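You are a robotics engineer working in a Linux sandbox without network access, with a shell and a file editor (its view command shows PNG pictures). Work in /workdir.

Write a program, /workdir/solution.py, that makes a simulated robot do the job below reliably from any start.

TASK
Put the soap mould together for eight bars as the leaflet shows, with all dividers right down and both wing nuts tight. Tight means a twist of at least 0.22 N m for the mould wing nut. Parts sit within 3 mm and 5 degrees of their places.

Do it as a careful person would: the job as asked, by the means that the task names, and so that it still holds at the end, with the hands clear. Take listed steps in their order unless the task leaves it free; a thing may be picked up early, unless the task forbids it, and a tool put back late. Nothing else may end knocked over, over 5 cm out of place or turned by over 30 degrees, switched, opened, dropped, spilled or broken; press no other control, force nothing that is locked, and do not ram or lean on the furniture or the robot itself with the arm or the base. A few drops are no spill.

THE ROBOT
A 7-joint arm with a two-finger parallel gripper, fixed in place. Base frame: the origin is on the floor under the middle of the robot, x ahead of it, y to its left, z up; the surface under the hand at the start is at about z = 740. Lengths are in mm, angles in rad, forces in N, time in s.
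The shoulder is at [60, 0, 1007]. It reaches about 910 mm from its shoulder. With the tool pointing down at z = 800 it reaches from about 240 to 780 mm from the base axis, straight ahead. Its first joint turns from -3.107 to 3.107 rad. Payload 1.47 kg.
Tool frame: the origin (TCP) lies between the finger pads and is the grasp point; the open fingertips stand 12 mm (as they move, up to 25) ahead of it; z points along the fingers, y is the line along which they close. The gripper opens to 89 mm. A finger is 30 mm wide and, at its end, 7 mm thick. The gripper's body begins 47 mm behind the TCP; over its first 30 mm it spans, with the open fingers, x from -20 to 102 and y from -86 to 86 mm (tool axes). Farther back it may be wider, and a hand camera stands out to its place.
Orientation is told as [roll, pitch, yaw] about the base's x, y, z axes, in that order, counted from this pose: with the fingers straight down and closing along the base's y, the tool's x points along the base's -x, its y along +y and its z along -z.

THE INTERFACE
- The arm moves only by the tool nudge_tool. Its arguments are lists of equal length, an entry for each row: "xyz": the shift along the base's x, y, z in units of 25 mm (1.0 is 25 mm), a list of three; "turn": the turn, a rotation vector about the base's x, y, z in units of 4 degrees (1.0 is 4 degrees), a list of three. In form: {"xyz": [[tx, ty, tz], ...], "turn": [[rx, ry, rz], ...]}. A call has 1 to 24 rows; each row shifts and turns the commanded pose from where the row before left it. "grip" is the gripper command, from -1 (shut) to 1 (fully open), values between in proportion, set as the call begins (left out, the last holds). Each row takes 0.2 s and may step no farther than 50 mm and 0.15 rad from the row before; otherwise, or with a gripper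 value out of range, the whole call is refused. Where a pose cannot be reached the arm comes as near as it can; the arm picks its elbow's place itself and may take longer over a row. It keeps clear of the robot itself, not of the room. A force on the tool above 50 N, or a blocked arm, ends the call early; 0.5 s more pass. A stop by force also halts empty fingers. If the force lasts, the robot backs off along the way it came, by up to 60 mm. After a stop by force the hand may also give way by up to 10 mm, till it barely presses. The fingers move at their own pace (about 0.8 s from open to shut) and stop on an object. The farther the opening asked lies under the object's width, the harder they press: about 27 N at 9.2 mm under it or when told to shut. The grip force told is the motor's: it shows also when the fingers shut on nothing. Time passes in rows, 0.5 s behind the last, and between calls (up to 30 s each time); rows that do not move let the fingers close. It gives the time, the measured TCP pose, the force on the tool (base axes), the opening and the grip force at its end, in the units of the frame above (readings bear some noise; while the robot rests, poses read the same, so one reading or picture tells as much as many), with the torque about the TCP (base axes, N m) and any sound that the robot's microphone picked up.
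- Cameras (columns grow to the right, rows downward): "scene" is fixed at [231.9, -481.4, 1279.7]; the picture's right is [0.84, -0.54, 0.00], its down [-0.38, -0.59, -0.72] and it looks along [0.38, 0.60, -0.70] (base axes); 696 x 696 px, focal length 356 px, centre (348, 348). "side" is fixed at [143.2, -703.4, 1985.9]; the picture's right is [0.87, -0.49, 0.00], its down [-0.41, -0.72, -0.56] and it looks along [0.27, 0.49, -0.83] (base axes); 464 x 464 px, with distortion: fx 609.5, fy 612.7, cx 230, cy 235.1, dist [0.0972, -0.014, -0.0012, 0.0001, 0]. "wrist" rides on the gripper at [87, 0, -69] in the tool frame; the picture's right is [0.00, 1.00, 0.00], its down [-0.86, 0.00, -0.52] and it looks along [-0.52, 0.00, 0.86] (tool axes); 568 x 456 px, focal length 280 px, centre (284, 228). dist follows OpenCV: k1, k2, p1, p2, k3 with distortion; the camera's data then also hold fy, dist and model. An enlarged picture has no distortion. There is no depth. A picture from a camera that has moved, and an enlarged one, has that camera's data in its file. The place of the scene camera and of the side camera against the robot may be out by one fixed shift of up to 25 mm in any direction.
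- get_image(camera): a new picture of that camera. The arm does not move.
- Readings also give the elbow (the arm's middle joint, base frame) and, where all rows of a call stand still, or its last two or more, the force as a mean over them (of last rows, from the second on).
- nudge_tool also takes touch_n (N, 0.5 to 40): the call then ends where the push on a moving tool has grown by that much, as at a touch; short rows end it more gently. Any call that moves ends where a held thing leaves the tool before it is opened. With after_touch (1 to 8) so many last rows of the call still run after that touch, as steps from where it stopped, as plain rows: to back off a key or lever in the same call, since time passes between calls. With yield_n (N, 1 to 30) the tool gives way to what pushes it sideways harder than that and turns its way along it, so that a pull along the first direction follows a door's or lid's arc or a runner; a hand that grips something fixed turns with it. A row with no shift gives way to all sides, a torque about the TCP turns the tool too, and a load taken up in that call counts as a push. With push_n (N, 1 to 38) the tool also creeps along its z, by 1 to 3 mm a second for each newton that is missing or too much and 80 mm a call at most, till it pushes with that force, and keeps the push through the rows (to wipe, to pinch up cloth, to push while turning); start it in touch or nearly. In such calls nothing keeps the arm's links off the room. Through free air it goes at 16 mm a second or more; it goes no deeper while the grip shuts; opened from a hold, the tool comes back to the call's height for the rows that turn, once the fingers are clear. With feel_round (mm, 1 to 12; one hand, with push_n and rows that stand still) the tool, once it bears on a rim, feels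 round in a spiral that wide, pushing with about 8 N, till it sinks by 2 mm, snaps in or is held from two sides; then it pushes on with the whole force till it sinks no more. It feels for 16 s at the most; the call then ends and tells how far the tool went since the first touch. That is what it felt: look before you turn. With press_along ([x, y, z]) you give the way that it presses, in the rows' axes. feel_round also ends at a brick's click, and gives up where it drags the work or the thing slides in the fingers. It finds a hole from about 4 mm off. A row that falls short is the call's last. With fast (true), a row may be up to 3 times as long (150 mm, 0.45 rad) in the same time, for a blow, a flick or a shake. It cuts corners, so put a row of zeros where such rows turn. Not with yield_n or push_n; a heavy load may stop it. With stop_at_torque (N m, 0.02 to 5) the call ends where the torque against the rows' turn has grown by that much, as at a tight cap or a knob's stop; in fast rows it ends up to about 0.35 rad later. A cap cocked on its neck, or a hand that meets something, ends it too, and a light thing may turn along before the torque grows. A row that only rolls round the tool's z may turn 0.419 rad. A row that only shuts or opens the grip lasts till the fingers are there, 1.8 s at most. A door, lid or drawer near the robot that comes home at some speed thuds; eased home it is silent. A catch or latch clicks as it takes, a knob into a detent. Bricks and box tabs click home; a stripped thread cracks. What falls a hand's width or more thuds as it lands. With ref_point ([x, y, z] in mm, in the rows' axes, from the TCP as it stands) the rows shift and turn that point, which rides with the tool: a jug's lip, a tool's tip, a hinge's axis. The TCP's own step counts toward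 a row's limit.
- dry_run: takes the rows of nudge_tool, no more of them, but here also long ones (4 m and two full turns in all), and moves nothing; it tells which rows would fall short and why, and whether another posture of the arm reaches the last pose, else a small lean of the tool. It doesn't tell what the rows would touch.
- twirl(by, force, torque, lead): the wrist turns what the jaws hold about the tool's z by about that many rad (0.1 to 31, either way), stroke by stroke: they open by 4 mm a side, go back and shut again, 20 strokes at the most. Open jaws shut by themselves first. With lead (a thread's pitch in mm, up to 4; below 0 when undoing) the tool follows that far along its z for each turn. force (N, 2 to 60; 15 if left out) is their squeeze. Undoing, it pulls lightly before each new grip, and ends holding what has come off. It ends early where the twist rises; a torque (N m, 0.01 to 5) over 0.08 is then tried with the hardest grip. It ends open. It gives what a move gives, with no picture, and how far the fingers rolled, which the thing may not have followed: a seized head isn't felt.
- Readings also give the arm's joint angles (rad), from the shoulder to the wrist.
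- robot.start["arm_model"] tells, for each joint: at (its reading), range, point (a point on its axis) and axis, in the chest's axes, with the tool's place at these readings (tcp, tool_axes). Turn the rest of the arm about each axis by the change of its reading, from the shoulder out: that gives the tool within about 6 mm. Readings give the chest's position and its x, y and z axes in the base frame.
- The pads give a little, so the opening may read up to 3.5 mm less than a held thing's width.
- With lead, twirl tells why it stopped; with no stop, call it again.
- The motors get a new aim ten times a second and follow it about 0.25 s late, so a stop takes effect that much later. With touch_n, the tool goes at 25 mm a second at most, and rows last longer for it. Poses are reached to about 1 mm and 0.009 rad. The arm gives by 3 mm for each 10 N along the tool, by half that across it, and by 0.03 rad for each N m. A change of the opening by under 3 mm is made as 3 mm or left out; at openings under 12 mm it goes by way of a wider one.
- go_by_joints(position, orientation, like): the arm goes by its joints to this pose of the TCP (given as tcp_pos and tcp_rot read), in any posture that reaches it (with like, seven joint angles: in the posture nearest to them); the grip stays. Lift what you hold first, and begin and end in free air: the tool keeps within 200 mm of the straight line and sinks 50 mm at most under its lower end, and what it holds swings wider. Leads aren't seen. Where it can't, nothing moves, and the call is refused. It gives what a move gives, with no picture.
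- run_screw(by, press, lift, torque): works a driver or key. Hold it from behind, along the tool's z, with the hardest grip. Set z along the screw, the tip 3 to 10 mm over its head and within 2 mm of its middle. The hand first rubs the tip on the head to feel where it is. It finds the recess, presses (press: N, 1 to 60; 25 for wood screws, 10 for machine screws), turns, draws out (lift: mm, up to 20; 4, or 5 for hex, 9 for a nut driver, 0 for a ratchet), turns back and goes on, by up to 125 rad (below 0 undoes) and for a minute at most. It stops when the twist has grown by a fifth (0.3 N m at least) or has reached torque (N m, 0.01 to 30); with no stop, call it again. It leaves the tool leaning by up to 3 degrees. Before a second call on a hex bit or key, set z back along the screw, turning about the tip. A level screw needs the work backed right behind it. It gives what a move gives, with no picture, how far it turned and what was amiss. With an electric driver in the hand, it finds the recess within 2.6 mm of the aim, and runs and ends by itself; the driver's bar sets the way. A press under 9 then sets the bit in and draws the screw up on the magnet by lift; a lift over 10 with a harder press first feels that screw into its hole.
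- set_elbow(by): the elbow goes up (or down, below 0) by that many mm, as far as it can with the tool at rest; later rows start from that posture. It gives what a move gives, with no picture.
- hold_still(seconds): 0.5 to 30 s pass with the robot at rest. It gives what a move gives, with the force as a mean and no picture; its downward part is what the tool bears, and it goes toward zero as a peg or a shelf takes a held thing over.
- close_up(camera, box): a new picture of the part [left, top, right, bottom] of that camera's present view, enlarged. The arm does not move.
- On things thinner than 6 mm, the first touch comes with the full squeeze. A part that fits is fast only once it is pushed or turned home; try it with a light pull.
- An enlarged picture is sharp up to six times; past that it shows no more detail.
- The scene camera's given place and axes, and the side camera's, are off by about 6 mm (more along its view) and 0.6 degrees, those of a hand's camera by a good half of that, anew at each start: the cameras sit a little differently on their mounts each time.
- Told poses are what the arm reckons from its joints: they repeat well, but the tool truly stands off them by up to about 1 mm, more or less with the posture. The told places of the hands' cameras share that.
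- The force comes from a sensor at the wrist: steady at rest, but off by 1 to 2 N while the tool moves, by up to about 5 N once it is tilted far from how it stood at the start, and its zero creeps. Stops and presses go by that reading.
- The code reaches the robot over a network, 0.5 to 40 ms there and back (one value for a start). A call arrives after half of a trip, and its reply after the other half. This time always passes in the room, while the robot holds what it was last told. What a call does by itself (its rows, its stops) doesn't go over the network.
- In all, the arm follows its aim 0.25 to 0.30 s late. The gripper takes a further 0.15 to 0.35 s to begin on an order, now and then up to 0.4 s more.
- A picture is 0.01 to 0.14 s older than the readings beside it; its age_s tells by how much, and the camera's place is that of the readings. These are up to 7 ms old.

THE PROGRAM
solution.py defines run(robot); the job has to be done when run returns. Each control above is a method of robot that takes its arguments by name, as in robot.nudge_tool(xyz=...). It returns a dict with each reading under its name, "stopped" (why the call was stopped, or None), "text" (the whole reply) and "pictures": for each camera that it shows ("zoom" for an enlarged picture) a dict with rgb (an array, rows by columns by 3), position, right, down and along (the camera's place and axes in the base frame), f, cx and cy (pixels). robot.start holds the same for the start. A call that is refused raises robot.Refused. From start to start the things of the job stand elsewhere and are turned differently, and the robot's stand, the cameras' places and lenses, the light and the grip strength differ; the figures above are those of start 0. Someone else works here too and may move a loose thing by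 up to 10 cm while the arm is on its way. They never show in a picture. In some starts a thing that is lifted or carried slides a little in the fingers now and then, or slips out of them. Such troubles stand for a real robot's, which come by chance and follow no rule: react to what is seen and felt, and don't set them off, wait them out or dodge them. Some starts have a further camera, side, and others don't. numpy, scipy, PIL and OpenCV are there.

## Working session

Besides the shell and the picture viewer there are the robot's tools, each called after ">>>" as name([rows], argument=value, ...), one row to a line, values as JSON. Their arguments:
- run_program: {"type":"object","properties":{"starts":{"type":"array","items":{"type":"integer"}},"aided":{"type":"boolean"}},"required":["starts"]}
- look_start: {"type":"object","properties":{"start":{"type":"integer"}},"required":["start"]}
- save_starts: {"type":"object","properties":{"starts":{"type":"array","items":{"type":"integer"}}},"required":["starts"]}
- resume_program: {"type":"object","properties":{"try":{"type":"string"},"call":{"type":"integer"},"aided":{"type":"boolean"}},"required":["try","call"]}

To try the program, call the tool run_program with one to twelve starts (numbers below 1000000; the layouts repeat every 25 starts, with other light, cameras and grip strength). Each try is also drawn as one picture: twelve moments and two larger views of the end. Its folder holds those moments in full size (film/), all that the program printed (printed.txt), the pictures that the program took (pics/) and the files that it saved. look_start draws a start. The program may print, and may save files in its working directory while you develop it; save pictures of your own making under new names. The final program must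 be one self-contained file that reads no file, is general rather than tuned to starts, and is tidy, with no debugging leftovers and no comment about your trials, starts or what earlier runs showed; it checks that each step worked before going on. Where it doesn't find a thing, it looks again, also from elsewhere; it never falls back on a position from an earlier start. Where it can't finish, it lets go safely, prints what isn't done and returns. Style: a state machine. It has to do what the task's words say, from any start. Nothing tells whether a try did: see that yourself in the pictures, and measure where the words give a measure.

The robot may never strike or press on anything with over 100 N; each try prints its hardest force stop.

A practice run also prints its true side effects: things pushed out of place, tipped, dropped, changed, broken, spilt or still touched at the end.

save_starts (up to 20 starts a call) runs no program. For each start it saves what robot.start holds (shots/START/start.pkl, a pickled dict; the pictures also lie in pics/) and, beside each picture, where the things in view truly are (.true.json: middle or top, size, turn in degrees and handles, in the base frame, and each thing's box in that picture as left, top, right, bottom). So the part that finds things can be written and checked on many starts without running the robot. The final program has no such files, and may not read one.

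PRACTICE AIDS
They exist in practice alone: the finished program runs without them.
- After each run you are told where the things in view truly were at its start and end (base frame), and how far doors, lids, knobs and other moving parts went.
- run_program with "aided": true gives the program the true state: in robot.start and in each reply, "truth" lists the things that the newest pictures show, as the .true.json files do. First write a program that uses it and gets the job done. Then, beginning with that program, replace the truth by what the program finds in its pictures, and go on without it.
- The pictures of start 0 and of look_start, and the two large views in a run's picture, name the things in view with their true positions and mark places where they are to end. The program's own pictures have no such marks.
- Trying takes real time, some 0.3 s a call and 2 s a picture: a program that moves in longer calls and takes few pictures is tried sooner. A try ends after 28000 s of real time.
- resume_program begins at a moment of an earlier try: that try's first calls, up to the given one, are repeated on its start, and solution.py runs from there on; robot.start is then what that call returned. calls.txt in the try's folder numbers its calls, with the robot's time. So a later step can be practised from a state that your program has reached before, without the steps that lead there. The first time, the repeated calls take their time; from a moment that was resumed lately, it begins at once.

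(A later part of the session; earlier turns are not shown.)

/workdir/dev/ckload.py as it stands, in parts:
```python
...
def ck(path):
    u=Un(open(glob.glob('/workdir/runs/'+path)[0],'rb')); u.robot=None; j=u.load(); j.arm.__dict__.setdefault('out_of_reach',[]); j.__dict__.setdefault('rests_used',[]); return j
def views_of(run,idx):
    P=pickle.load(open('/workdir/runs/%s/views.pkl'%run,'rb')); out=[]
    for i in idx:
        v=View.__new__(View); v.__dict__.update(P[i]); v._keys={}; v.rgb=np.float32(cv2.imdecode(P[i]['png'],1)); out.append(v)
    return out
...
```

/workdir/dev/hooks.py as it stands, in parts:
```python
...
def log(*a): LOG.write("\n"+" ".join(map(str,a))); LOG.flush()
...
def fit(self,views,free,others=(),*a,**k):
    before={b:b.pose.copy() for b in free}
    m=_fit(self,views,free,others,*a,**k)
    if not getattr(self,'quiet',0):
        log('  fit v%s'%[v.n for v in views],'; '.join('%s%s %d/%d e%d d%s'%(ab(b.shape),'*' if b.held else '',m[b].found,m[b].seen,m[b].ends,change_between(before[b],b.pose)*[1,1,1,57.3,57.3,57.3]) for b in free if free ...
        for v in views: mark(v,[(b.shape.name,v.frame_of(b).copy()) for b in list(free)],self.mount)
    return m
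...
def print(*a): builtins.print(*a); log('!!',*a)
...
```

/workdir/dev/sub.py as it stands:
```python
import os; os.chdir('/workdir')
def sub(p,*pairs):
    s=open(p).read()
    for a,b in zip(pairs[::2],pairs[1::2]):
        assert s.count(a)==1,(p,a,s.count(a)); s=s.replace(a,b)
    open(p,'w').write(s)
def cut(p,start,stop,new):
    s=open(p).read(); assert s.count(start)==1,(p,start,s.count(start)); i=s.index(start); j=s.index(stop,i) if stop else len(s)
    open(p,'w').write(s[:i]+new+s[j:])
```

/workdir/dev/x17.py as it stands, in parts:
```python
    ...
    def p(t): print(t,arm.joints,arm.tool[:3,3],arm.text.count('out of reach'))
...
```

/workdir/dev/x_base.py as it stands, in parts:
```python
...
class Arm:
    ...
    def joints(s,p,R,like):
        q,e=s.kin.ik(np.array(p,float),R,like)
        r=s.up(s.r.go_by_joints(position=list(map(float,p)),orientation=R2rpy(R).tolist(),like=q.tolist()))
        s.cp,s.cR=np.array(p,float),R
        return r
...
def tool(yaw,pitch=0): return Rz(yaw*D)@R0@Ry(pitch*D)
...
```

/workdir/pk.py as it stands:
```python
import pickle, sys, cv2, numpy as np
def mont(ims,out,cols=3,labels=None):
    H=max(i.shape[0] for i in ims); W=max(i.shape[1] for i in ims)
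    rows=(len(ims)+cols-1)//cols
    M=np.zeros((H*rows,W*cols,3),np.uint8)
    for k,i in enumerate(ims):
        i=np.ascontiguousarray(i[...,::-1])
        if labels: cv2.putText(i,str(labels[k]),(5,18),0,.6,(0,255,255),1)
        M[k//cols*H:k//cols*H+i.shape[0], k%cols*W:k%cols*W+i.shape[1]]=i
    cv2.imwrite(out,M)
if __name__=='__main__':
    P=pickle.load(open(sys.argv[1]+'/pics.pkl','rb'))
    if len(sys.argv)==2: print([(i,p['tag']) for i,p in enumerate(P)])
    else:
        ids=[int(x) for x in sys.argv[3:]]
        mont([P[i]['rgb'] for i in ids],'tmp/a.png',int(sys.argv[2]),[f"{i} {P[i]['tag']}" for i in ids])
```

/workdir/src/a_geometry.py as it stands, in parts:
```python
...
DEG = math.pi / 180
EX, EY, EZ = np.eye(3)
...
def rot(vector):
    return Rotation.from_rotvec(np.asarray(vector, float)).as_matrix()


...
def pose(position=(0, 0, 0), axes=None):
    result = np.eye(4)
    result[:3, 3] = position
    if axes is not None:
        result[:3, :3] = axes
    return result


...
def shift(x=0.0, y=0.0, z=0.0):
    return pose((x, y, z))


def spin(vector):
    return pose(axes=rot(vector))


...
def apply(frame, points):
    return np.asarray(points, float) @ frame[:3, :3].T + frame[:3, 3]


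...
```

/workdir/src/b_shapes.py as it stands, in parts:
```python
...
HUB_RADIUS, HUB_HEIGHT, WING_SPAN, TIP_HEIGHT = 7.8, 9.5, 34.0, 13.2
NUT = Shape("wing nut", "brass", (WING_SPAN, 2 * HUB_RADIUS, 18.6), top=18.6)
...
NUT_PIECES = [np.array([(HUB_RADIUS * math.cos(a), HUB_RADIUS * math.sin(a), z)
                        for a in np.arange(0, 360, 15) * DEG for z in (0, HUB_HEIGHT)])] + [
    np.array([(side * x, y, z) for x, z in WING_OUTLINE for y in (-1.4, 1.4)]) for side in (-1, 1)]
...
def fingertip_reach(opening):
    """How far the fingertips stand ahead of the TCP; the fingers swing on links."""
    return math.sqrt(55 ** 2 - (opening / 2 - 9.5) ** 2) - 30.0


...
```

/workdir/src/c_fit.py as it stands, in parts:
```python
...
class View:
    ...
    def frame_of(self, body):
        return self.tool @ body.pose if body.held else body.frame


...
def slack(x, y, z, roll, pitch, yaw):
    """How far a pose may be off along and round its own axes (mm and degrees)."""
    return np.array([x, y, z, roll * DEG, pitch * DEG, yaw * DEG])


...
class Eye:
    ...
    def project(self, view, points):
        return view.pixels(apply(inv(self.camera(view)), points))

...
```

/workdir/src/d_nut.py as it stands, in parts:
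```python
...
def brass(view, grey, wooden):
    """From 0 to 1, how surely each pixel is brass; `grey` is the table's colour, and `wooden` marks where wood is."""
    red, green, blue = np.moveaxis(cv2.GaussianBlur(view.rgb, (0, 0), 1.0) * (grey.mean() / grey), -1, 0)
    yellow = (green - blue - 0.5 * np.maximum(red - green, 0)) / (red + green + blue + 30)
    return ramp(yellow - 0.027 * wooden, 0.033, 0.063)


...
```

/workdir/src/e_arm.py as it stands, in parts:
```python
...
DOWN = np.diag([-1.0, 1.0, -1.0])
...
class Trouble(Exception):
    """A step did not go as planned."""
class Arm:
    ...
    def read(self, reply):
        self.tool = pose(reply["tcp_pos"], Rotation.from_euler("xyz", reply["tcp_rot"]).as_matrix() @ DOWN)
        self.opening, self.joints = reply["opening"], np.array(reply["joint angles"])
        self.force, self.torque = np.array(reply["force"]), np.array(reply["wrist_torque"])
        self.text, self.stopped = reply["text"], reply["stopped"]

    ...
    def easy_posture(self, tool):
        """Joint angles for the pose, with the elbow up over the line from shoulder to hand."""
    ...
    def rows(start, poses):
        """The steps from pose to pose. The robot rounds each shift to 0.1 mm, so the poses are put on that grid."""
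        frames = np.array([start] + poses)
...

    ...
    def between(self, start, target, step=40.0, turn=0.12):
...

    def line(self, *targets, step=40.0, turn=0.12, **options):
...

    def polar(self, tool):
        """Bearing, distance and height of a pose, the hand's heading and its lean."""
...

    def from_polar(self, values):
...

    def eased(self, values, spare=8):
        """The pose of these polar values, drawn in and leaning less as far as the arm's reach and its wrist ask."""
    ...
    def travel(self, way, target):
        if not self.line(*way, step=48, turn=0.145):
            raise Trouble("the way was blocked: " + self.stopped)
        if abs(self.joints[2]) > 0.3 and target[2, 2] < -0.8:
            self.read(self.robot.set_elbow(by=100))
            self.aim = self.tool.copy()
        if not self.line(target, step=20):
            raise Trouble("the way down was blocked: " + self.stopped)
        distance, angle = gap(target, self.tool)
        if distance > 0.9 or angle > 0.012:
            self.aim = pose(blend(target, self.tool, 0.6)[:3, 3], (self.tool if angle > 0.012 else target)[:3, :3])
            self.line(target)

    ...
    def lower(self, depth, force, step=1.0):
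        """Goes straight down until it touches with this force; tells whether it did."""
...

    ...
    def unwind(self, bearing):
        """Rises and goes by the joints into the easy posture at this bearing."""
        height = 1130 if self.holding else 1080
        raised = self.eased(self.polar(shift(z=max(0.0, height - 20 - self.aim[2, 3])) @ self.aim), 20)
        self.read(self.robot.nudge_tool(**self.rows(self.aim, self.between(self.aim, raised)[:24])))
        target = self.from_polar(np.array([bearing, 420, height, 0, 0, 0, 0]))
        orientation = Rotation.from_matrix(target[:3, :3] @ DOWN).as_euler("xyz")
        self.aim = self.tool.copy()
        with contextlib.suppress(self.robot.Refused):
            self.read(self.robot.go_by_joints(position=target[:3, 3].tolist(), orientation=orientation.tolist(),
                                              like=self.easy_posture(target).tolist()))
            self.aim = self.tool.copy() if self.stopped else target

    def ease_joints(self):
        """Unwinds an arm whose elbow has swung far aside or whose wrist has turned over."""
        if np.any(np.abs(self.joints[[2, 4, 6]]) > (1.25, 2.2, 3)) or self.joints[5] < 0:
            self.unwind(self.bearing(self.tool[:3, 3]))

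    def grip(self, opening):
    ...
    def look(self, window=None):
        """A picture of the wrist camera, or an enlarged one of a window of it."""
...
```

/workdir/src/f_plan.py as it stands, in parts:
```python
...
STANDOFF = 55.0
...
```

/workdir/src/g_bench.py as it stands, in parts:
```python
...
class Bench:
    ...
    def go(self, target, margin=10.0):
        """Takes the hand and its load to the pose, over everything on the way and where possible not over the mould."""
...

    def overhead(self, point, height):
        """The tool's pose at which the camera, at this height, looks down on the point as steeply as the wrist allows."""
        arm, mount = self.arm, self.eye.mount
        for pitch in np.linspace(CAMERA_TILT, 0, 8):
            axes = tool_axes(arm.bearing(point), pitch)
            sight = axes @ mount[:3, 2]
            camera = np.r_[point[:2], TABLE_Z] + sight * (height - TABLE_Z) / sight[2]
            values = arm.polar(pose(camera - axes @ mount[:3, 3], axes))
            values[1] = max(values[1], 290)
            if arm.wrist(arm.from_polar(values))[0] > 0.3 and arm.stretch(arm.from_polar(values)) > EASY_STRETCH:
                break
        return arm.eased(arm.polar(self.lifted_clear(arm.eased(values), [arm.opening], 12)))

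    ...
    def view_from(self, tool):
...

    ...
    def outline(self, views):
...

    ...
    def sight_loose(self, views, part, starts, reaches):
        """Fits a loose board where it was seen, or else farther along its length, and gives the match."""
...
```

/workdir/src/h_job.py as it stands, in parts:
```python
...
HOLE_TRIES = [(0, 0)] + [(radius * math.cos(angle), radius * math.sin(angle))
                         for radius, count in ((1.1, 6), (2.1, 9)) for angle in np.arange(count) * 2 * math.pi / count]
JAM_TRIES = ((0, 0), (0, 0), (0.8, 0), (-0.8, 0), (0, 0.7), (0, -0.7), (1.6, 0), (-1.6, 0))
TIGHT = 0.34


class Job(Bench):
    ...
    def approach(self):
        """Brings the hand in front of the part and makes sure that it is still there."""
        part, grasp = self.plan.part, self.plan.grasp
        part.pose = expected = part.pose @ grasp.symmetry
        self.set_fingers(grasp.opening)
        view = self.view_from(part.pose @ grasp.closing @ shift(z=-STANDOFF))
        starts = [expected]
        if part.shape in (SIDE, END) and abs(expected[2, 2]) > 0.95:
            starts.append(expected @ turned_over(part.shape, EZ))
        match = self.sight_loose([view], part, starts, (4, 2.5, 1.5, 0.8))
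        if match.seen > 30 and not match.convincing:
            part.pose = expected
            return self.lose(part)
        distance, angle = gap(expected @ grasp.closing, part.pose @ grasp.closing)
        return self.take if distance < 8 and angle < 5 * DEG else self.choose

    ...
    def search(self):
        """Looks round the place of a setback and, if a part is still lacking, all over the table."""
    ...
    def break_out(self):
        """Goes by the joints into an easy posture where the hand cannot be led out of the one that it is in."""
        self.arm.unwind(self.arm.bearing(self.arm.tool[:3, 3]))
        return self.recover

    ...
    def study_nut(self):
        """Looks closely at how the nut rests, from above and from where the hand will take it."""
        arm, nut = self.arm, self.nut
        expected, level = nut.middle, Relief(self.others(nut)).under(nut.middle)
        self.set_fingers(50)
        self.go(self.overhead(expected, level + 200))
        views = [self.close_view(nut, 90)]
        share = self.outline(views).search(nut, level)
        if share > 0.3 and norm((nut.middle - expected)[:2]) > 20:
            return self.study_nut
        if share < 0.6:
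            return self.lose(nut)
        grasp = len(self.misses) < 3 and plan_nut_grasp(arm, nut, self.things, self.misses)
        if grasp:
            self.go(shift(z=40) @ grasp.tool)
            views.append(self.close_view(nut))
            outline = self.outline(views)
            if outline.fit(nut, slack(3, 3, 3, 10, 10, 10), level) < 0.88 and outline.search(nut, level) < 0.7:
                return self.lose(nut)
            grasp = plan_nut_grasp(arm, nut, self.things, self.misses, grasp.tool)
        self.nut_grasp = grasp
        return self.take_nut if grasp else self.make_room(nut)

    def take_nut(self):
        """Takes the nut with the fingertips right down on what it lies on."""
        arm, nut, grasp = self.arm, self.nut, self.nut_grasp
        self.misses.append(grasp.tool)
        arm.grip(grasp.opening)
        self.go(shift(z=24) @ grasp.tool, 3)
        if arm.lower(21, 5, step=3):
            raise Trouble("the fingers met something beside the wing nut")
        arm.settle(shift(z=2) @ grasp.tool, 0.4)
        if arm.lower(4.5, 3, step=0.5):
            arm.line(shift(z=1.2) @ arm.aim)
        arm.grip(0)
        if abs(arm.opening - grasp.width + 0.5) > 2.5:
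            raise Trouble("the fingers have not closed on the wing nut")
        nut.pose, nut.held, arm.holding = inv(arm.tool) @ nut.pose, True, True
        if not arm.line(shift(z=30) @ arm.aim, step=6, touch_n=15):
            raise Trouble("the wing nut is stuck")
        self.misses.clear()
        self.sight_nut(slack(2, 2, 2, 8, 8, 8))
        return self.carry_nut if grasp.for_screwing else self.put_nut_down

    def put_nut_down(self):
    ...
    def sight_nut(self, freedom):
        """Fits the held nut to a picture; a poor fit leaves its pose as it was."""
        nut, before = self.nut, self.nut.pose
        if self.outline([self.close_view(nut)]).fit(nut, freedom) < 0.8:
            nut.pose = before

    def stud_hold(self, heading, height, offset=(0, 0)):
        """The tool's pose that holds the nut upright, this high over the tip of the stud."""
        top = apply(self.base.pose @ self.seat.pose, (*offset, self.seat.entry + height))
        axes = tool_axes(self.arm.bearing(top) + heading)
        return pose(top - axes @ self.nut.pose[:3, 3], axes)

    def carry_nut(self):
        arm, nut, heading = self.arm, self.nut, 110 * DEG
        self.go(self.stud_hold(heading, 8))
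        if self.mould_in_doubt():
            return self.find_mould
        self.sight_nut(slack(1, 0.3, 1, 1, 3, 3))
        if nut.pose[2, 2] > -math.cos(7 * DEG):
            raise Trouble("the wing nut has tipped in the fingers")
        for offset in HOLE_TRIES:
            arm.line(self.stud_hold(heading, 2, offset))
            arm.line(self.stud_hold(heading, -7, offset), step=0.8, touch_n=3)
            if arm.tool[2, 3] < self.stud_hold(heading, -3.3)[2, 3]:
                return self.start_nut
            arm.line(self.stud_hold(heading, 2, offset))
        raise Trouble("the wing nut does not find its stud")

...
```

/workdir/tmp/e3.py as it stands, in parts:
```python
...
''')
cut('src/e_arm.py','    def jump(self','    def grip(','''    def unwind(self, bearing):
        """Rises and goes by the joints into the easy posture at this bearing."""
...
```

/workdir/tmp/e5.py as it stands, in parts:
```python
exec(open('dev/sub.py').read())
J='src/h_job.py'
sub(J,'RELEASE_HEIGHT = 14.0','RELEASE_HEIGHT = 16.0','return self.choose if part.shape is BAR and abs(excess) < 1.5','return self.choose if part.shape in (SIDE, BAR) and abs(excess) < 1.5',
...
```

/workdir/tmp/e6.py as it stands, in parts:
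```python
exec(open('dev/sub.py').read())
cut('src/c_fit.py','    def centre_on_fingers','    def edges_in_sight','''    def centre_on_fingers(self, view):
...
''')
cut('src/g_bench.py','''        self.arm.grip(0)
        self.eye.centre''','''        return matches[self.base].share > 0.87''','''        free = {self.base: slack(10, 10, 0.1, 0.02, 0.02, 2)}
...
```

>>> resume_program(try="036_start83", call=872)

```text
start 83: the program ran to its end; ended at 1408 s after 7 calls; force stops 0; side effects: mould nut0 is still touched; mould clamp0 was dropped, not set down; picture: runs/040_start83/film.png
truly, at the start (base frame, mm): soap mould base middle [484.0, 200.0, 786.0], turned -167.0 degrees; long mould side middle [402.0, 368.0, 768.0], turned -175.0 degrees; long mould side middle [585.0, 532.0, 774.0], turned 90.0 degrees; short mould end middle [535.0, 13.0, 771.0], turned -180.0 degrees; short mould end middle [535.0, -163.0, 771.0], turned 0.0 degrees; long divider middle [535.0, 532.0, 771.0], turned -90.0 degrees; cross divider middle [535.0, -31.0, 771.0], turned 0.0 degrees; cross divider middle [535.0, -75.0, 771.0], turned 0.0 degrees; cross divider middle [535.0, -119.0, 771.0], turned 0.0 degrees; teal clamp bar middle [740.0, 408.0, 750.0], turned 56.0 degrees; teal clamp bar middle [664.0, -97.0, 750.0], turned 73.0 degrees; mould wing nut middle [319.0, -240.0, 748.0], turned -46.0 degrees; mould wing nut middle [731.0, -261.0, 748.0], turned -88.0 degrees
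truly, at the end (base frame, mm): soap mould base middle [484.0, 200.0, 786.0], turned -167.0 degrees; long mould side middle [469.0, 266.0, 783.0], turned -167.0 degrees; long mould side middle [500.0, 135.0, 783.0], turned 13.0 degrees; short mould end middle [379.0, 175.0, 786.0], turned -77.0 degrees; short mould end middle [590.0, 225.0, 786.0], turned 103.0 degrees; long divider middle [485.0, 201.0, 786.0], turned 13.0 degrees; cross divider middle [535.0, 212.0, 786.0], turned 103.0 degrees; cross divider middle [434.0, 188.0, 786.0], turned -77.0 degrees; cross divider middle [484.0, 201.0, 786.0], turned -77.0 degrees; teal clamp bar middle [604.0, 228.0, 813.0], turned 103.0 degrees; teal clamp bar middle [365.0, 171.0, 813.0], turned 103.0 degrees; mould wing nut middle [612.0, 234.0, 884.0], turned -42.0 degrees; mould wing nut middle [810.0, -224.0, 747.0], turned -162.0 degrees; soap mould leaflet middle [947.0, 256.0, 873.0], turned -92.0 degrees
start [ 3.06 -1.09 -1.58  1.39 -1.07  1.63 -1.32] [485.3 423.4 959.6] 1
{'d': 300, 'z': 1100} [ 2.26 -1.1  -0.72  2.12 -0.68  1.92 -1.03] [ 273.5  212.  1101.2] 0
elbow [ 0.9  -0.59 -0.08  2.19 -0.04  1.55 -1.81] [ 273.   211.9 1101. ] 1
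{'b': 0.4} [ 0.73 -0.62 -0.22  2.19 -0.13  1.55 -1.71] [ 337.3  116.7 1101.1] 0
elbow [ 0.73 -0.62 -0.22  2.19 -0.13  1.55 -1.71] [ 336.8  117.1 1101.1] 1
{'d': 600} [ 0.58  0.54 -0.32  0.94  0.17  1.69 -1.94] [ 613.1  233.6 1100.8] 0
{'z': 900} [ 0.65  0.52 -0.32  1.56  0.18  1.09 -1.97] [613.3 233.6 900.8] 0
elbow [ 0.65  0.52 -0.32  1.56  0.18  1.09 -1.97] [613.  233.8 900.5] 1
```

```bash
cd /workdir && cp -r src src_bak5 && python3 - <<'E'
exec(open('dev/sub.py').read())
sub('src/e_arm.py','''        """Rises and goes by the joints into the easy posture at this bearing."""
        height = 1130 if self.holding else 1080
        raised = self.eased(self.polar(shift(z=max(0.0, height - 20 - self.aim[2, 3])) @ self.aim), 20)
        self.read(self.robot.nudge_tool(**self.rows(self.aim, self.between(self.aim, raised)[:24])))
        target = self.from_polar(np.array([bearing, 420, height, 0, 0, 0, 0]))
        orientation = Rotation.from_matrix(target[:3, :3] @ DOWN).as_euler("xyz")
        self.aim = self.tool.copy()
        with contextlib.suppress(self.robot.Refused):
            self.read(self.robot.go_by_joints(position=target[:3, 3].tolist(), orientation=orientation.tolist(),
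                                              like=self.easy_posture(target).tolist()))
            self.aim = self.tool.copy() if self.stopped else target

    def ease_joints(self):
        """Unwinds an arm whose elbow has swung far aside or whose wrist has turned over."""
        if np.any(np.abs(self.joints[[2, 4, 6]]) > (1.25, 2.2, 3)) or self.joints[5] < 0:
            self.unwind(self.bearing(self.tool[:3, 3]))
''','''        """Rises and goes by the joints into the easy posture at this bearing; tells whether there was a way."""
        height = 1130 if self.holding else 1080
        self.strive(self.eased(self.polar(shift(z=max(0.0, height - 20 - self.aim[2, 3])) @ self.aim), 20))
        target = self.from_polar(np.array([bearing, 420, height, 0, 0, 0, 0]))
        orientation = Rotation.from_matrix(target[:3, :3] @ DOWN).as_euler("xyz")
        try:
            self.read(self.robot.go_by_joints(position=target[:3, 3].tolist(), orientation=orientation.tolist(),
                                              like=self.easy_posture(target).tolist()))
        except self.robot.Refused:
            return False
        self.aim = self.tool.copy() if self.stopped else target
        return True

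    def ease_joints(self):
        """Unwinds an arm whose elbow has swung far aside or whose wrist has turned over; tells whether it did."""
        wound = np.any(np.abs(self.joints[[2, 4, 6]]) > (1.25, 2.2, 3)) or self.joints[5] < 0
        return wound and self.unwind(self.bearing(self.tool[:3, 3]))

    def swing_over(self):
        """Takes the elbow across the shoulder, which eases a first joint that is at its end."""
        bearing, distance, height, heading = self.polar(self.aim)[:4]
        self.strive(self.from_polar(np.array([bearing, 300 if distance > 420 else 600, max(height, 1100), heading, 0, 0, 0])))
        self.raise_elbow()

    def raise_elbow(self):
        self.read(self.robot.set_elbow(by=100))
        self.aim = self.tool.copy()

    def strive(self, target):
        """Goes as far towards the pose as the arm can."""
        self.read(self.robot.nudge_tool(**self.rows(self.aim, self.between(self.aim, target)[:24])))
        self.aim = self.tool.copy()
''','''            self.read(self.robot.set_elbow(by=100))
            self.aim = self.tool.copy()
        if not self.line(target, step=20):''','''            self.raise_elbow()
        if not self.line(target, step=20):''')
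sub('src/g_bench.py','''    def overhead(self, point, height):''','''    def go_to_take(self, target):
        """Takes the empty hand to the pose in an easy posture: with a load, the arm may find no way to unwind."""
        self.go(target)
        if self.arm.ease_joints():
            self.go(target)

    def overhead(self, point, height):''')
sub('src/h_job.py','''        view = self.view_from(part.pose @ grasp.closing @ shift(z=-STANDOFF))
''','''        self.go_to_take(part.pose @ grasp.closing @ shift(z=-STANDOFF))
''','''self.sight_loose([view], part, starts, (4, 2.5, 1.5, 0.8))''','''self.sight_loose([self.arm.look()], part, starts, (4, 2.5, 1.5, 0.8))''',
'''            self.go(shift(z=40) @ grasp.tool)
''','''            self.go_to_take(shift(z=40) @ grasp.tool)
''','''        """Goes by the joints into an easy posture where the hand cannot be led out of the one that it is in."""
        self.arm.unwind(self.arm.bearing(self.arm.tool[:3, 3]))
''','''        """Changes the arm's posture where the hand cannot be led out of the one that it is in."""
        arm = self.arm
        if not arm.unwind(arm.bearing(arm.tool[:3, 3])):
            arm.swing_over()
''')
E
grep -n contextlib src/*.py; sed -n 1,25p src/a_geometry.py
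```

```text
src/a_geometry.py:6:import contextlib
"""Puts the eight-bar soap mould together, step by step as its leaflet shows.

Lengths are in mm, angles in rad, forces in N. A pose is a 4 x 4 matrix. The frame of a
board-like part has its origin in the middle of its top face, x along it and z up.
"""
import contextlib
import functools
import itertools
import math
import re
from dataclasses import dataclass, replace

import cv2
import numpy as np
from scipy import ndimage, optimize
from scipy.spatial.transform import Rotation

DEG = math.pi / 180
EX, EY, EZ = np.eye(3)


# ---------------------------------------------------------------- poses

def rot(vector):
    return Rotation.from_rotvec(np.asarray(vector, float)).as_matrix()
```

```bash
cd /workdir && python3 - <<'E'
exec(open('dev/sub.py').read())
sub('src/a_geometry.py','import contextlib\n','')
sub('src/h_job.py','''        if arm.lower(4.5, 3, step=0.5):
            arm.line(shift(z=1.2) @ arm.aim)
''','''        if arm.lower(4.5, 3, step=0.5):
            nut.pose = shift(z=arm.tool[2, 3] - grasp.tool[2, 3]) @ nut.pose
            arm.line(shift(z=1.2) @ arm.aim)
''','''            nut.pose = before

    def stud_hold(''','''            nut.pose = before
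        elif self.nut_grasp.for_screwing:
            nut.pose = shift(SHADED_RIM) @ nut.pose
            self.set_nut_depth(before[2, 3])

    def set_nut_depth(self, depth):
        """Moves the held nut along the line of sight to this depth in the hand: a picture tells little of its distance."""
        nut = self.nut
        sight = apply(nut.pose, NUT.middle) - self.eye.mount[:3, 3]
        nut.pose = shift(*sight * (depth - nut.pose[2, 3]) / sight[2]) @ nut.pose

    def stud_hold(''','''        if nut.pose[2, 2] > -math.cos(7 * DEG):
            raise Trouble("the wing nut has tipped in the fingers")
        for offset in HOLE_TRIES:
            arm.line(self.stud_hold(heading, 2, offset))
            arm.line(self.stud_hold(heading, -7, offset), step=0.8, touch_n=3)
            if arm.tool[2, 3] < self.stud_hold(heading, -3.3)[2, 3]:
                return self.start_nut
            arm.line(self.stud_hold(heading, 2, offset))
''','''        if nut.pose[2, 2] > -math.cos(7 * DEG) or nut.pose[2, 3] > fingertip_reach(2 * HUB_RADIUS) + 6:
            raise Trouble("the wing nut is badly held")
        height = 8
        for offset in HOLE_TRIES:
            arm.line(self.stud_hold(heading, height, offset))
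            arm.lower(height + 7, 3, step=0.8)
            excess = arm.tool[2, 3] - self.stud_hold(heading, 0)[2, 3]
            if excess < -2.6:
                return self.start_nut
            height = max(excess, 0) + 2
            arm.line(self.stud_hold(heading, height, offset))
            if excess > 1.5:
                self.set_nut_depth(nut.pose[2, 3] + excess)
                return self.carry_nut
''','''TIGHT = 0.34
''','''SHADED_RIM = 0.4  # the nut's rim next to the camera is dark, so its outline seems this much farther off
TIGHT = 0.34
''')
E
grep -n "start_nut\|Trouble(\"the wing nut does not take" src/h_job.py
```

```text
660:                return self.start_nut
674:    def start_nut(self):
687:        raise Trouble("the wing nut does not take the thread")
```

```bash
cd /workdir && cat > /tmp/nv.py <<'E'
exec(open('/workdir/dev/ckload.py').read())
ims=[]
for run,c,vi in (('036_start83',813,126),('036_start100',812,107)):
    j=ck('%s/ck_%d_carry_nut.pkl'%(run,c)); v=views_of(run,[vi])[0]; nut=j.nut
    o=j.outline([v]); 
    im=np.clip(v.rgb,0,255).astype(np.uint8).copy()
    m=brass(v,j.grey,np.zeros(im.shape[:2]))
    nut.pose=pose((0,0,26.1),nut.pose[:3,:3])
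    a=im.copy()
    for piece in NUT_PIECES:
        px=j.eye.project(v,apply(v.frame_of(nut),piece)); cv2.polylines(a,[cv2.convexHull(np.int32(px))],True,(255,0,0),1)
    b=np.uint8(np.dstack([m*255*o.valid[0],m*255*o.valid[0],(1-o.valid[0])*120]))
    for piece in NUT_PIECES:
        px=j.eye.project(v,apply(v.frame_of(nut),piece)); cv2.polylines(b,[cv2.convexHull(np.int32(px))],True,(255,0,0),1)
    ims+=[a[60:400,120:450],b[60:400,120:450]]
mont(ims,'/workdir/tmp/a.png',4,list('abcd'))
E
python3 /tmp/nv.py
```

```text
(no output)
```

View /workdir/tmp/a.png

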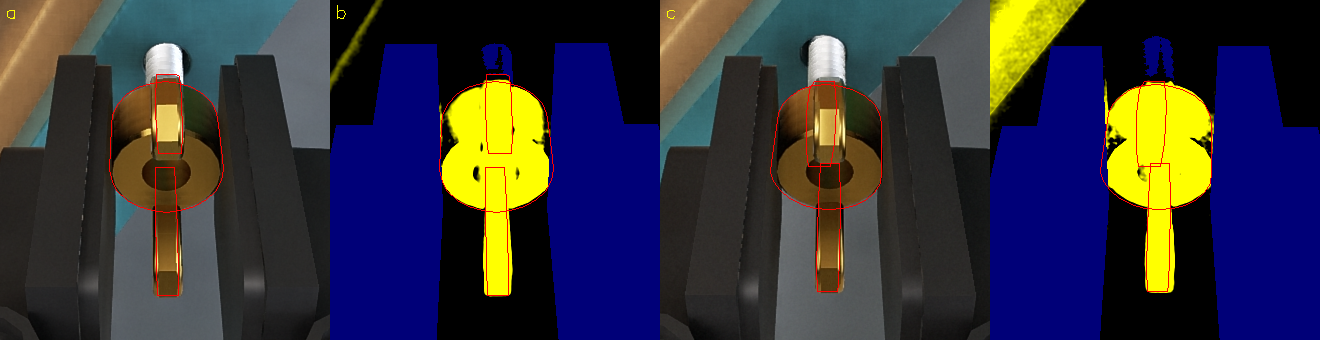

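```bash
cd /workdir && cat > /tmp/nd3.py <<'E'
exec(open('/workdir/dev/ckload.py').read())
import re
R=[]
for f in sorted(glob.glob('/workdir/runs/03[3-6]_*/log.txt')):
    run=f.split('/')[3]; L=open(f).read().split('\n'); i=0; PV=None
    while i<len(L):
        if L[i].startswith('== carry_nut'):
            c=int(L[i].split('#')[1]); jx=i+1
            while jx<len(L) and not L[jx].startswith('=='): jx+=1
            blk=L[i:jx]; zs=[]; ps=[]; fit=''
            for k,l in enumerate(blk):
                if 'nut fit' in l: fit=[float(x) for x in re.search(r'\] [\d.]+ \[(.*)\]',l)[1].replace('|','').split()]; vi=int(re.search(r'\[(\d+)\]',l)[1])
                if ' n12 touch=3' in l:
                    p0=np.array(blk[k-1].split(' p ')[1].split()[:3],float)-np.array(blk[k-1].split(' e ')[1].split()[:3],float); p=np.array(l.split(' p ')[1].split()[:3],float)
                    zs.append(p0[2]-2-p[2]); ps.append(p[:2])
                    if len(zs)==1: first=p0[:2]
            i=jx
            if not(zs and fit): continue
            ok=zs[-1]-(min(zs) if len(zs)>1 else fit[2]-26.2)
            if ok<3: continue
            b=np.arctan2(first[1],first[0]-60)+np.radians(110); ex=np.array([np.cos(b),np.sin(b)]); ey=np.array([np.sin(b),-np.cos(b)])
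            true=np.array([fit[0]-(ps[-1]-first)@ex,fit[1]-(ps[-1]-first)@ey])
            try: j=ck('%s/ck_%d_carry_nut.pkl'%(run,c))
            except Exception as e: continue
            v=views_of(run,[vi])[0]; nut=j.nut; o=j.outline([v]); row=[*true]
            R0=nut.pose[:3,:3]; level=pose((0,0,26.1),rot(EX*math.pi)@rot(EZ*(0 if R0[0,0]>0 else math.pi)))
            for fr in (slack(2,.3,.02,1,3,3),slack(2,.1,.02,.3,.5,1),slack(2,.1,.02,.3,3,1)):
                nut.pose=level; s=o.fit(nut,fr); row+=[*nut.pose[:2,3],s,np.degrees(np.arcsin(nut.pose[0,2]))]
            R.append(row)
        else: i+=1
R=np.array(R); builtins.print(len(R),'true',R[:,:2].mean(0),R[:,:2].std(0))
for k in range(3):
    e=R[:,:2]-R[:,2+4*k:4+4*k]; builtins.print(k,'fit',R[:,2+4*k:4+4*k].mean(0),R[:,2+4*k:4+4*k].std(0),'err',e.mean(0),e.std(0),'share',R[:,4+4*k].min(),R[:,4+4*k].mean(),'tilt',R[:,5+4*k].mean(),R[:,5+4*k].std())
E
python3 /tmp/nd3.py
```

```text
35 true [-0.11  0.21] [0.65 0.49]
0 fit [-0.52  0.11] [0.47 0.25] err [0.41 0.1 ] [0.44 0.54] share 0.8660639850283923 0.8925954600391451 tilt -1.033563510321277 0.6517823523730238
1 fit [-0.6   0.02] [0.46 0.07] err [0.49 0.19] [0.42 0.48] share 0.8368925473837379 0.8835478492742321 tilt -0.04608875565276718 0.03615634167351653
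2 fit [-0.52  0.02] [0.46 0.07] err [0.41 0.19] [0.44 0.48] share 0.8393205186145385 0.8850715358057794 tilt -0.9601070981401058 0.6782402207042204
```

```bash
cd /workdir && python3 - <<'E'
exec(open('dev/sub.py').read())
sub('src/h_job.py','''        elif self.nut_grasp.for_screwing:
            nut.pose = shift(SHADED_RIM) @ nut.pose
            self.set_nut_depth(before[2, 3])

    def set_nut_depth(self, depth):
        """Moves the held nut along the line of sight to this depth in the hand: a picture tells little of its distance."""
        nut = self.nut
        sight = apply(nut.pose, NUT.middle) - self.eye.mount[:3, 3]
        nut.pose = shift(*sight * (depth - nut.pose[2, 3]) / sight[2]) @ nut.pose
''','','''        self.sight_nut(slack(2, 2, 2, 8, 8, 8))
        return self.carry_nut if grasp.for_screwing else self.put_nut_down
''','''        if grasp.for_screwing:
            nut.pose = shift(z=nut.pose[2, 3]) @ spin(EX * math.pi)
            return self.carry_nut
        self.sight_nut(slack(2, 2, 2, 8, 8, 8))
        return self.put_nut_down
''','''    def carry_nut(self):
''','''    def carry_nut(self):
        """Sets the nut on the tip of its stud. A picture tells where it is between the pads, and touch how deep."""
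''','''        self.sight_nut(slack(1, 0.3, 1, 1, 3, 3))
''','''        self.sight_nut(slack(2, 0.1, 0.02, 0.3, 5, 3))
        nut.pose = shift(OUTLINE_BIAS) @ nut.pose
''','''                self.set_nut_depth(nut.pose[2, 3] + excess)
''','''                nut.pose = shift(excess, 0, excess) @ nut.pose
''','''SHADED_RIM = 0.4  # the nut's rim next to the camera is dark, so its outline seems this much farther off
''','''OUTLINE_BIAS = 0.4  # a held nut's outline puts it this much too far from the camera's side
''','''shift(excess, 0, excess)''','''shift(-excess, 0, excess)''')
E
sed -n '/def study_nut/,/def twist/p' src/h_job.py
```

```text
    def study_nut(self):
        """Looks closely at how the nut rests, from above and from where the hand will take it."""
        arm, nut = self.arm, self.nut
        expected, level = nut.middle, Relief(self.others(nut)).under(nut.middle)
        self.set_fingers(50)
        self.go(self.overhead(expected, level + 200))
        views = [self.close_view(nut, 90)]
        share = self.outline(views).search(nut, level)
        if share > 0.3 and norm((nut.middle - expected)[:2]) > 20:
            return self.study_nut
        if share < 0.6:
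            return self.lose(nut)
        grasp = len(self.misses) < 3 and plan_nut_grasp(arm, nut, self.things, self.misses)
        if grasp:
            self.go_to_take(shift(z=40) @ grasp.tool)
            views.append(self.close_view(nut))
            outline = self.outline(views)
            if outline.fit(nut, slack(3, 3, 3, 10, 10, 10), level) < 0.88 and outline.search(nut, level) < 0.7:
                return self.lose(nut)
            grasp = plan_nut_grasp(arm, nut, self.things, self.misses, grasp.tool)
        self.nut_grasp = grasp
        return self.take_nut if grasp else self.make_room(nut)

    def take_nut(self):
        """Takes the nut with the fingertips right down on what it lies on."""
        arm, nut, grasp = self.arm, self.nut, self.nut_grasp
        self.misses.append(grasp.tool)
        arm.grip(grasp.opening)
        self.go(shift(z=24) @ grasp.tool, 3)
        if arm.lower(21, 5, step=3):
            raise Trouble("the fingers met something beside the wing nut")
        arm.settle(shift(z=2) @ grasp.tool, 0.4)
        if arm.lower(4.5, 3, step=0.5):
            nut.pose = shift(z=arm.tool[2, 3] - grasp.tool[2, 3]) @ nut.pose
            arm.line(shift(z=1.2) @ arm.aim)
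        arm.grip(0)
        if abs(arm.opening - grasp.width + 0.5) > 2.5:
            raise Trouble("the fingers have not closed on the wing nut")
        nut.pose, nut.held, arm.holding = inv(arm.tool) @ nut.pose, True, True
        if not arm.line(shift(z=30) @ arm.aim, step=6, touch_n=15):
            raise Trouble("the wing nut is stuck")
        self.misses.clear()
        if grasp.for_screwing:
            nut.pose = shift(z=nut.pose[2, 3]) @ spin(EX * math.pi)
            return self.carry_nut
        self.sight_nut(slack(2, 2, 2, 8, 8, 8))
        return self.put_nut_down

    def put_nut_down(self):
        arm, nut = self.arm, self.nut
        target = plan_nut_rest(arm, nut, self.things)
        if target is None:
            return self.lay_down
        self.go(shift(z=14) @ target)
        self.sight_nut(slack(2, 2, 2, 8, 8, 8))
        if not arm.lower(apply(arm.aim @ nut.pose, np.concatenate(NUT_PIECES))[:, 2].min() - TABLE_Z - 4, 4, step=3):
            arm.lower(7, 3, step=0.6)
        nut.pose, nut.held, arm.holding = arm.tool @ nut.pose, False, False
        arm.grip(arm.opening + 14)
        arm.line(shift(z=50) @ arm.aim, step=10)
        return self.choose

    def sight_nut(self, freedom):
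        """Fits the held nut to a picture; a poor fit leaves its pose as it was."""
        nut, before = self.nut, self.nut.pose
        if self.outline([self.close_view(nut)]).fit(nut, freedom) < 0.8:
            nut.pose = before

    def stud_hold(self, heading, height, offset=(0, 0)):
        """The tool's pose that holds the nut upright, this high over the tip of the stud."""
        top = apply(self.base.pose @ self.seat.pose, (*offset, self.seat.entry + height))
        axes = tool_axes(self.arm.bearing(top) + heading)
        return pose(top - axes @ self.nut.pose[:3, 3], axes)

    def carry_nut(self):
        """Sets the nut on the tip of its stud. A picture tells where it is between the pads, and touch how deep."""
        arm, nut, heading = self.arm, self.nut, 110 * DEG
        self.go(self.stud_hold(heading, 8))
        if self.mould_in_doubt():
            return self.find_mould
        self.sight_nut(slack(2, 0.1, 0.02, 0.3, 5, 3))
        nut.pose = shift(OUTLINE_BIAS) @ nut.pose
        if nut.pose[2, 2] > -math.cos(7 * DEG) or nut.pose[2, 3] > fingertip_reach(2 * HUB_RADIUS) + 6:
            raise Trouble("the wing nut is badly held")
        height = 8
        for offset in HOLE_TRIES:
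            arm.line(self.stud_hold(heading, height, offset))
            arm.lower(height + 7, 3, step=0.8)
            excess = arm.tool[2, 3] - self.stud_hold(heading, 0)[2, 3]
            if excess < -2.6:
                return self.start_nut
            height = max(excess, 0) + 2
            arm.line(self.stud_hold(heading, height, offset))
            if excess > 1.5:
                nut.pose = shift(-excess, 0, excess) @ nut.pose
                return self.carry_nut
        raise Trouble("the wing nut does not find its stud")

    def twist(self, axis, angle, step=0.2, **options):
```

```bash
cd /workdir && echo "RESUME='/workdir/runs/036_start83/ck_792_choose.pkl'" > dev/x18.py && ./mk dev/x18.py
```

```text
(no output)
```

>>> resume_program(try="036_start83", call=792)

```text
start 83: the program ran to its end; ended at 1950 s after 443 calls; force stops 0; side effects: mould clamp0 was dropped, not set down; picture: runs/041_start83/film.png
truly, at the start (base frame, mm): soap mould base middle [484.0, 200.0, 786.0], turned -167.0 degrees; long mould side middle [402.0, 368.0, 768.0], turned -175.0 degrees; long mould side middle [585.0, 532.0, 774.0], turned 90.0 degrees; short mould end middle [535.0, 13.0, 771.0], turned -180.0 degrees; short mould end middle [535.0, -163.0, 771.0], turned 0.0 degrees; long divider middle [535.0, 532.0, 771.0], turned -90.0 degrees; cross divider middle [535.0, -31.0, 771.0], turned 0.0 degrees; cross divider middle [535.0, -75.0, 771.0], turned 0.0 degrees; cross divider middle [535.0, -119.0, 771.0], turned 0.0 degrees; teal clamp bar middle [740.0, 408.0, 750.0], turned 56.0 degrees; teal clamp bar middle [664.0, -97.0, 750.0], turned 73.0 degrees; mould wing nut middle [319.0, -240.0, 748.0], turned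 -46.0 degrees; mould wing nut middle [731.0, -261.0, 748.0], turned -88.0 degrees
truly, at the end (base frame, mm): soap mould base middle [485.0, 200.0, 786.0], turned -167.0 degrees; long mould side middle [470.0, 265.0, 783.0], turned -167.0 degrees; long mould side middle [500.0, 135.0, 783.0], turned 13.0 degrees; short mould end middle [380.0, 175.0, 786.0], turned -77.0 degrees; short mould end middle [590.0, 225.0, 786.0], turned 103.0 degrees; long divider middle [485.0, 201.0, 786.0], turned 13.0 degrees; cross divider middle [536.0, 212.0, 786.0], turned 103.0 degrees; cross divider middle [434.0, 188.0, 786.0], turned -77.0 degrees; cross divider middle [485.0, 201.0, 786.0], turned -77.0 degrees; teal clamp bar middle [604.0, 227.0, 813.0], turned 103.0 degrees; teal clamp bar middle [365.0, 171.0, 813.0], turned 103.0 degrees; mould wing nut middle [603.0, 228.0, 832.0], turned -114.0 degrees; mould wing nut middle [366.0, 172.0, 832.0], turned 86.0 degrees
Setback: the fingers have not closed on the wing nut
Setback: the fingers have not closed on the wing nut
Setback: the fingers have not closed on the wing nut
Setback: a wing nut has no room round it for the fingers
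Setback: a wing nut is not where it was
The mould is together.
```

```bash
cd /workdir && echo "RESUME='/workdir/runs/036_start110/ck_667_study_nut.pkl'" > dev/x18.py && ./mk dev/x18.py; grep -c go_by runs/036_start110/calls.txt; grep go_by runs/036_start110/calls.txt; grep " g  p" runs/036_start110/log.txt
```

```text
2
3 5.3 s go_by_joints
669 1126.8 s go_by_joints
 #3 g  p 318.3 -330.8 1079.9 F 0.3 0.3 -0.3 M -0.04 0.06 0.01 o88.8 
 #670 g  p 474.0 71.3 1080.2 F -0.2 0.2 0.5 M 0.00 -0.05 0.00 o49.6 
```

>>> resume_program(try="036_start110", call=666)

```text
start 110: the program ran to its end; ended at 1708 s after 373 calls; force stops 0; side effects: none; picture: runs/042_start110/film.png
truly, at the start (base frame, mm): soap mould base middle [457.0, 117.0, 786.0], turned -168.0 degrees; long mould side middle [392.0, 412.0, 768.0], turned -55.0 degrees; long mould side middle [585.0, 432.0, 774.0], turned 90.0 degrees; short mould end middle [535.0, -87.0, 771.0], turned -180.0 degrees; short mould end middle [535.0, -263.0, 771.0], turned 0.0 degrees; long divider middle [535.0, 432.0, 771.0], turned -90.0 degrees; cross divider middle [535.0, -131.0, 771.0], turned 0.0 degrees; cross divider middle [535.0, -175.0, 771.0], turned 0.0 degrees; cross divider middle [535.0, -219.0, 771.0], turned 0.0 degrees; teal clamp bar middle [756.0, 399.0, 750.0], turned -139.0 degrees; teal clamp bar middle [711.0, -161.0, 750.0], turned 2.0 degrees; mould wing nut middle [503.0, -363.0, 748.0], turned 96.0 degrees; mould wing nut middle [684.0, -255.0, 748.0], turned 130.0 degrees
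truly, at the end (base frame, mm): soap mould base middle [456.0, 117.0, 786.0], turned -169.0 degrees; long mould side middle [443.0, 183.0, 783.0], turned -169.0 degrees; long mould side middle [469.0, 52.0, 783.0], turned 11.0 degrees; short mould end middle [350.0, 97.0, 786.0], turned -79.0 degrees; short mould end middle [562.0, 139.0, 786.0], turned 101.0 degrees; long divider middle [456.0, 118.0, 786.0], turned -169.0 degrees; cross divider middle [507.0, 128.0, 786.0], turned -79.0 degrees; cross divider middle [405.0, 108.0, 786.0], turned 101.0 degrees; cross divider middle [456.0, 118.0, 786.0], turned 101.0 degrees; teal clamp bar middle [336.0, 94.0, 813.0], turned -79.0 degrees; teal clamp bar middle [576.0, 141.0, 813.0], turned -79.0 degrees; mould wing nut middle [336.0, 94.0, 832.0], turned -98.0 degrees; mould wing nut middle [575.0, 141.0, 832.0], turned -100.0 degrees
Setback: the part has left the fingers
The mould is together.
```

```bash
cd /workdir && ls runs | tail -5 && for r in 041_start83 042_start110; do echo $r; W=150 ./lg runs/$r | awk '/^== carry_nut/{p=1} /^== (start_nut|recover|find_mould)/{if(p)print; p=0} p' | grep -vE '^ fit'; done
```

```text
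038_start83
039_start83
040_start83
041_start83
042_start110
041_start83
== carry_nut #816
 #817 n24 p 660.4 -4.4 878.6 F 1.0 -0.6 0.2 M 0.12 0.12 -0.02 o15.6 
 #818 n13 p 602.4 228.3 879.3 F 0.5 -0.5 0.3 M 0.11 0.06 -0.01 o15.6 e -0.1 0.1 0.6
 #819 s by=100 p 602.5 228.4 878.3 F 0.9 -0.4 0.1 M 0.09 0.11 -0.02 o15.6 
 #820 n1 p 601.6 228.0 867.2 F 0.7 0.2 -0.2 M 0.00 0.11 0.00 o15.6 e -0.9 -0.2 0.5
 #821 n1 p 603.4 228.2 866.6 F 1.0 -0.4 0.1 M 0.08 0.12 0.00 o15.6 e 0.9 -0.0 -0.1
 nut fit [3] 0.86 [-0.10 0.10 25.58 | 179.98 1.34 0.29] held
 #824 n1 p 603.4 228.1 866.7 F 0.8 -0.4 0.2 M 0.09 0.09 -0.01 o15.6 e 0.3 0.4 0.3
 #825 n19 touch=3 p 603.4 227.7 854.8 F 0.5 -0.8 -0.5 M 0.09 0.14 -0.01 o15.6 TOUCH15: e 0.3 0.0 -0.0
== start_nut #825
== carry_nut #1131
 #1132 n24 p 359.5 -13.9 878.6 F 0.9 -0.6 0.8 M 0.14 0.12 -0.01 o15.6 
 #1133 n19 p 365.7 172.8 878.7 F 1.1 -0.5 0.7 M 0.12 0.14 -0.02 o15.6 e 1.1 0.3 -0.2
 #1134 s by=100 p 365.3 172.7 878.7 F 0.9 -0.7 0.7 M 0.13 0.12 -0.02 o15.6 
 #1135 n1 p 363.8 172.7 867.5 F 1.0 -0.6 0.7 M 0.13 0.14 -0.03 o15.6 e -0.8 0.2 0.6
 #1136 n1 p 364.5 171.9 866.6 F 1.1 -0.5 0.8 M 0.12 0.16 -0.02 o15.6 e -0.1 -0.6 -0.3
 nut fit [39] 0.87 [-0.81 -0.01 25.82 | -179.97 2.19 -0.58] held
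 #1139 n1 p 365.3 172.6 866.5 F 1.0 -0.6 0.9 M 0.13 0.15 -0.01 o15.6 e 0.1 0.0 -0.2
 #1140 n19 touch=3 p 365.4 172.5 854.9 F 1.5 -0.2 0.4 M 0.11 0.13 -0.03 o15.6 TOUCH16: e 0.2 -0.1 0.0
== start_nut #1140
042_start110
== carry_nut #715
 #716 n24 p 350.6 -70.5 878.0 F 0.4 0.2 0.4 M 0.00 0.05 -0.01 o15.7 
 #717 n18 p 336.9 93.3 877.6 F -0.4 0.3 0.0 M -0.04 -0.05 0.00 o15.7 e -0.5 0.3 -0.6
 #718 n1 p 337.0 93.1 865.9 F 0.1 0.5 -0.1 M -0.05 0.00 -0.01 o15.7 e -0.4 0.1 -0.3
 nut fit [7] 0.88 [0.63 -0.01 25.58 | 179.93 3.46 -0.63] held
 #721 n1 p 336.0 92.1 867.3 F -0.1 0.3 0.3 M -0.03 -0.02 0.00 o15.7 e -0.8 -0.0 -0.2
 #722 n19 touch=3 p 337.5 92.4 857.8 F 0.8 0.2 0.2 M -0.06 0.01 0.00 o15.7 TOUCH15: e 0.7 0.3 0.0
 #723 n1 p 335.6 92.4 861.8 F -0.1 0.4 0.2 M -0.02 -0.02 -0.02 o15.7 e -1.2 0.3 0.3
 #724 n1 p 337.6 92.3 861.8 F -0.5 0.2 -0.2 M -0.01 -0.08 -0.01 o15.7 e -0.3 -0.0 0.3
 #725 n12 touch=3 p 337.5 92.5 854.9 F 0.8 0.7 -1.3 M -0.03 -0.05 0.00 o15.7 TOUCH10: e -0.4 0.2 0.0
== start_nut #725
== carry_nut #854
 #855 n24 p 514.5 -288.7 880.2 F 0.1 -0.1 0.2 M 0.03 -0.02 -0.01 o0.0 stopped in row 8: the held thing left the tool; the commanded pose is now the me
!! Setback: the part has left the fingers
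== recover #855
== carry_nut #940
 #941 n24 p 639.7 -154.9 878.9 F 0.5 0.1 0.1 M 0.01 0.05 -0.02 o15.7 
 #942 n18 p 574.8 140.4 878.6 F 0.3 0.5 0.3 M -0.05 0.02 -0.01 o15.7 e -0.3 -0.6 -0.4
 #943 s by=100 p 574.9 141.2 878.8 F 0.5 0.4 0.4 M -0.04 0.07 -0.01 o15.7 
 #944 n1 p 575.9 141.7 867.1 F 0.4 0.2 0.1 M 0.00 0.05 -0.01 o15.7 e 0.8 0.7 0.1
 #945 n1 p 575.2 140.9 867.1 F 0.7 0.8 0.1 M -0.09 0.09 -0.01 o15.7 e 0.1 -0.1 0.1
 nut fit [29] 0.89 [-0.05 0.08 25.77 | 179.86 3.79 -0.56] held
 #948 n1 p 576.4 140.8 866.7 F 0.3 0.5 0.1 M -0.05 0.03 -0.01 o15.7 e -0.2 -0.2 -0.2
 #949 n19 touch=3 p 576.4 140.5 855.0 F -1.0 0.1 0.4 M -0.01 0.01 0.00 o15.7 TOUCH17: e -0.2 -0.5 0.0
== start_nut #949
```

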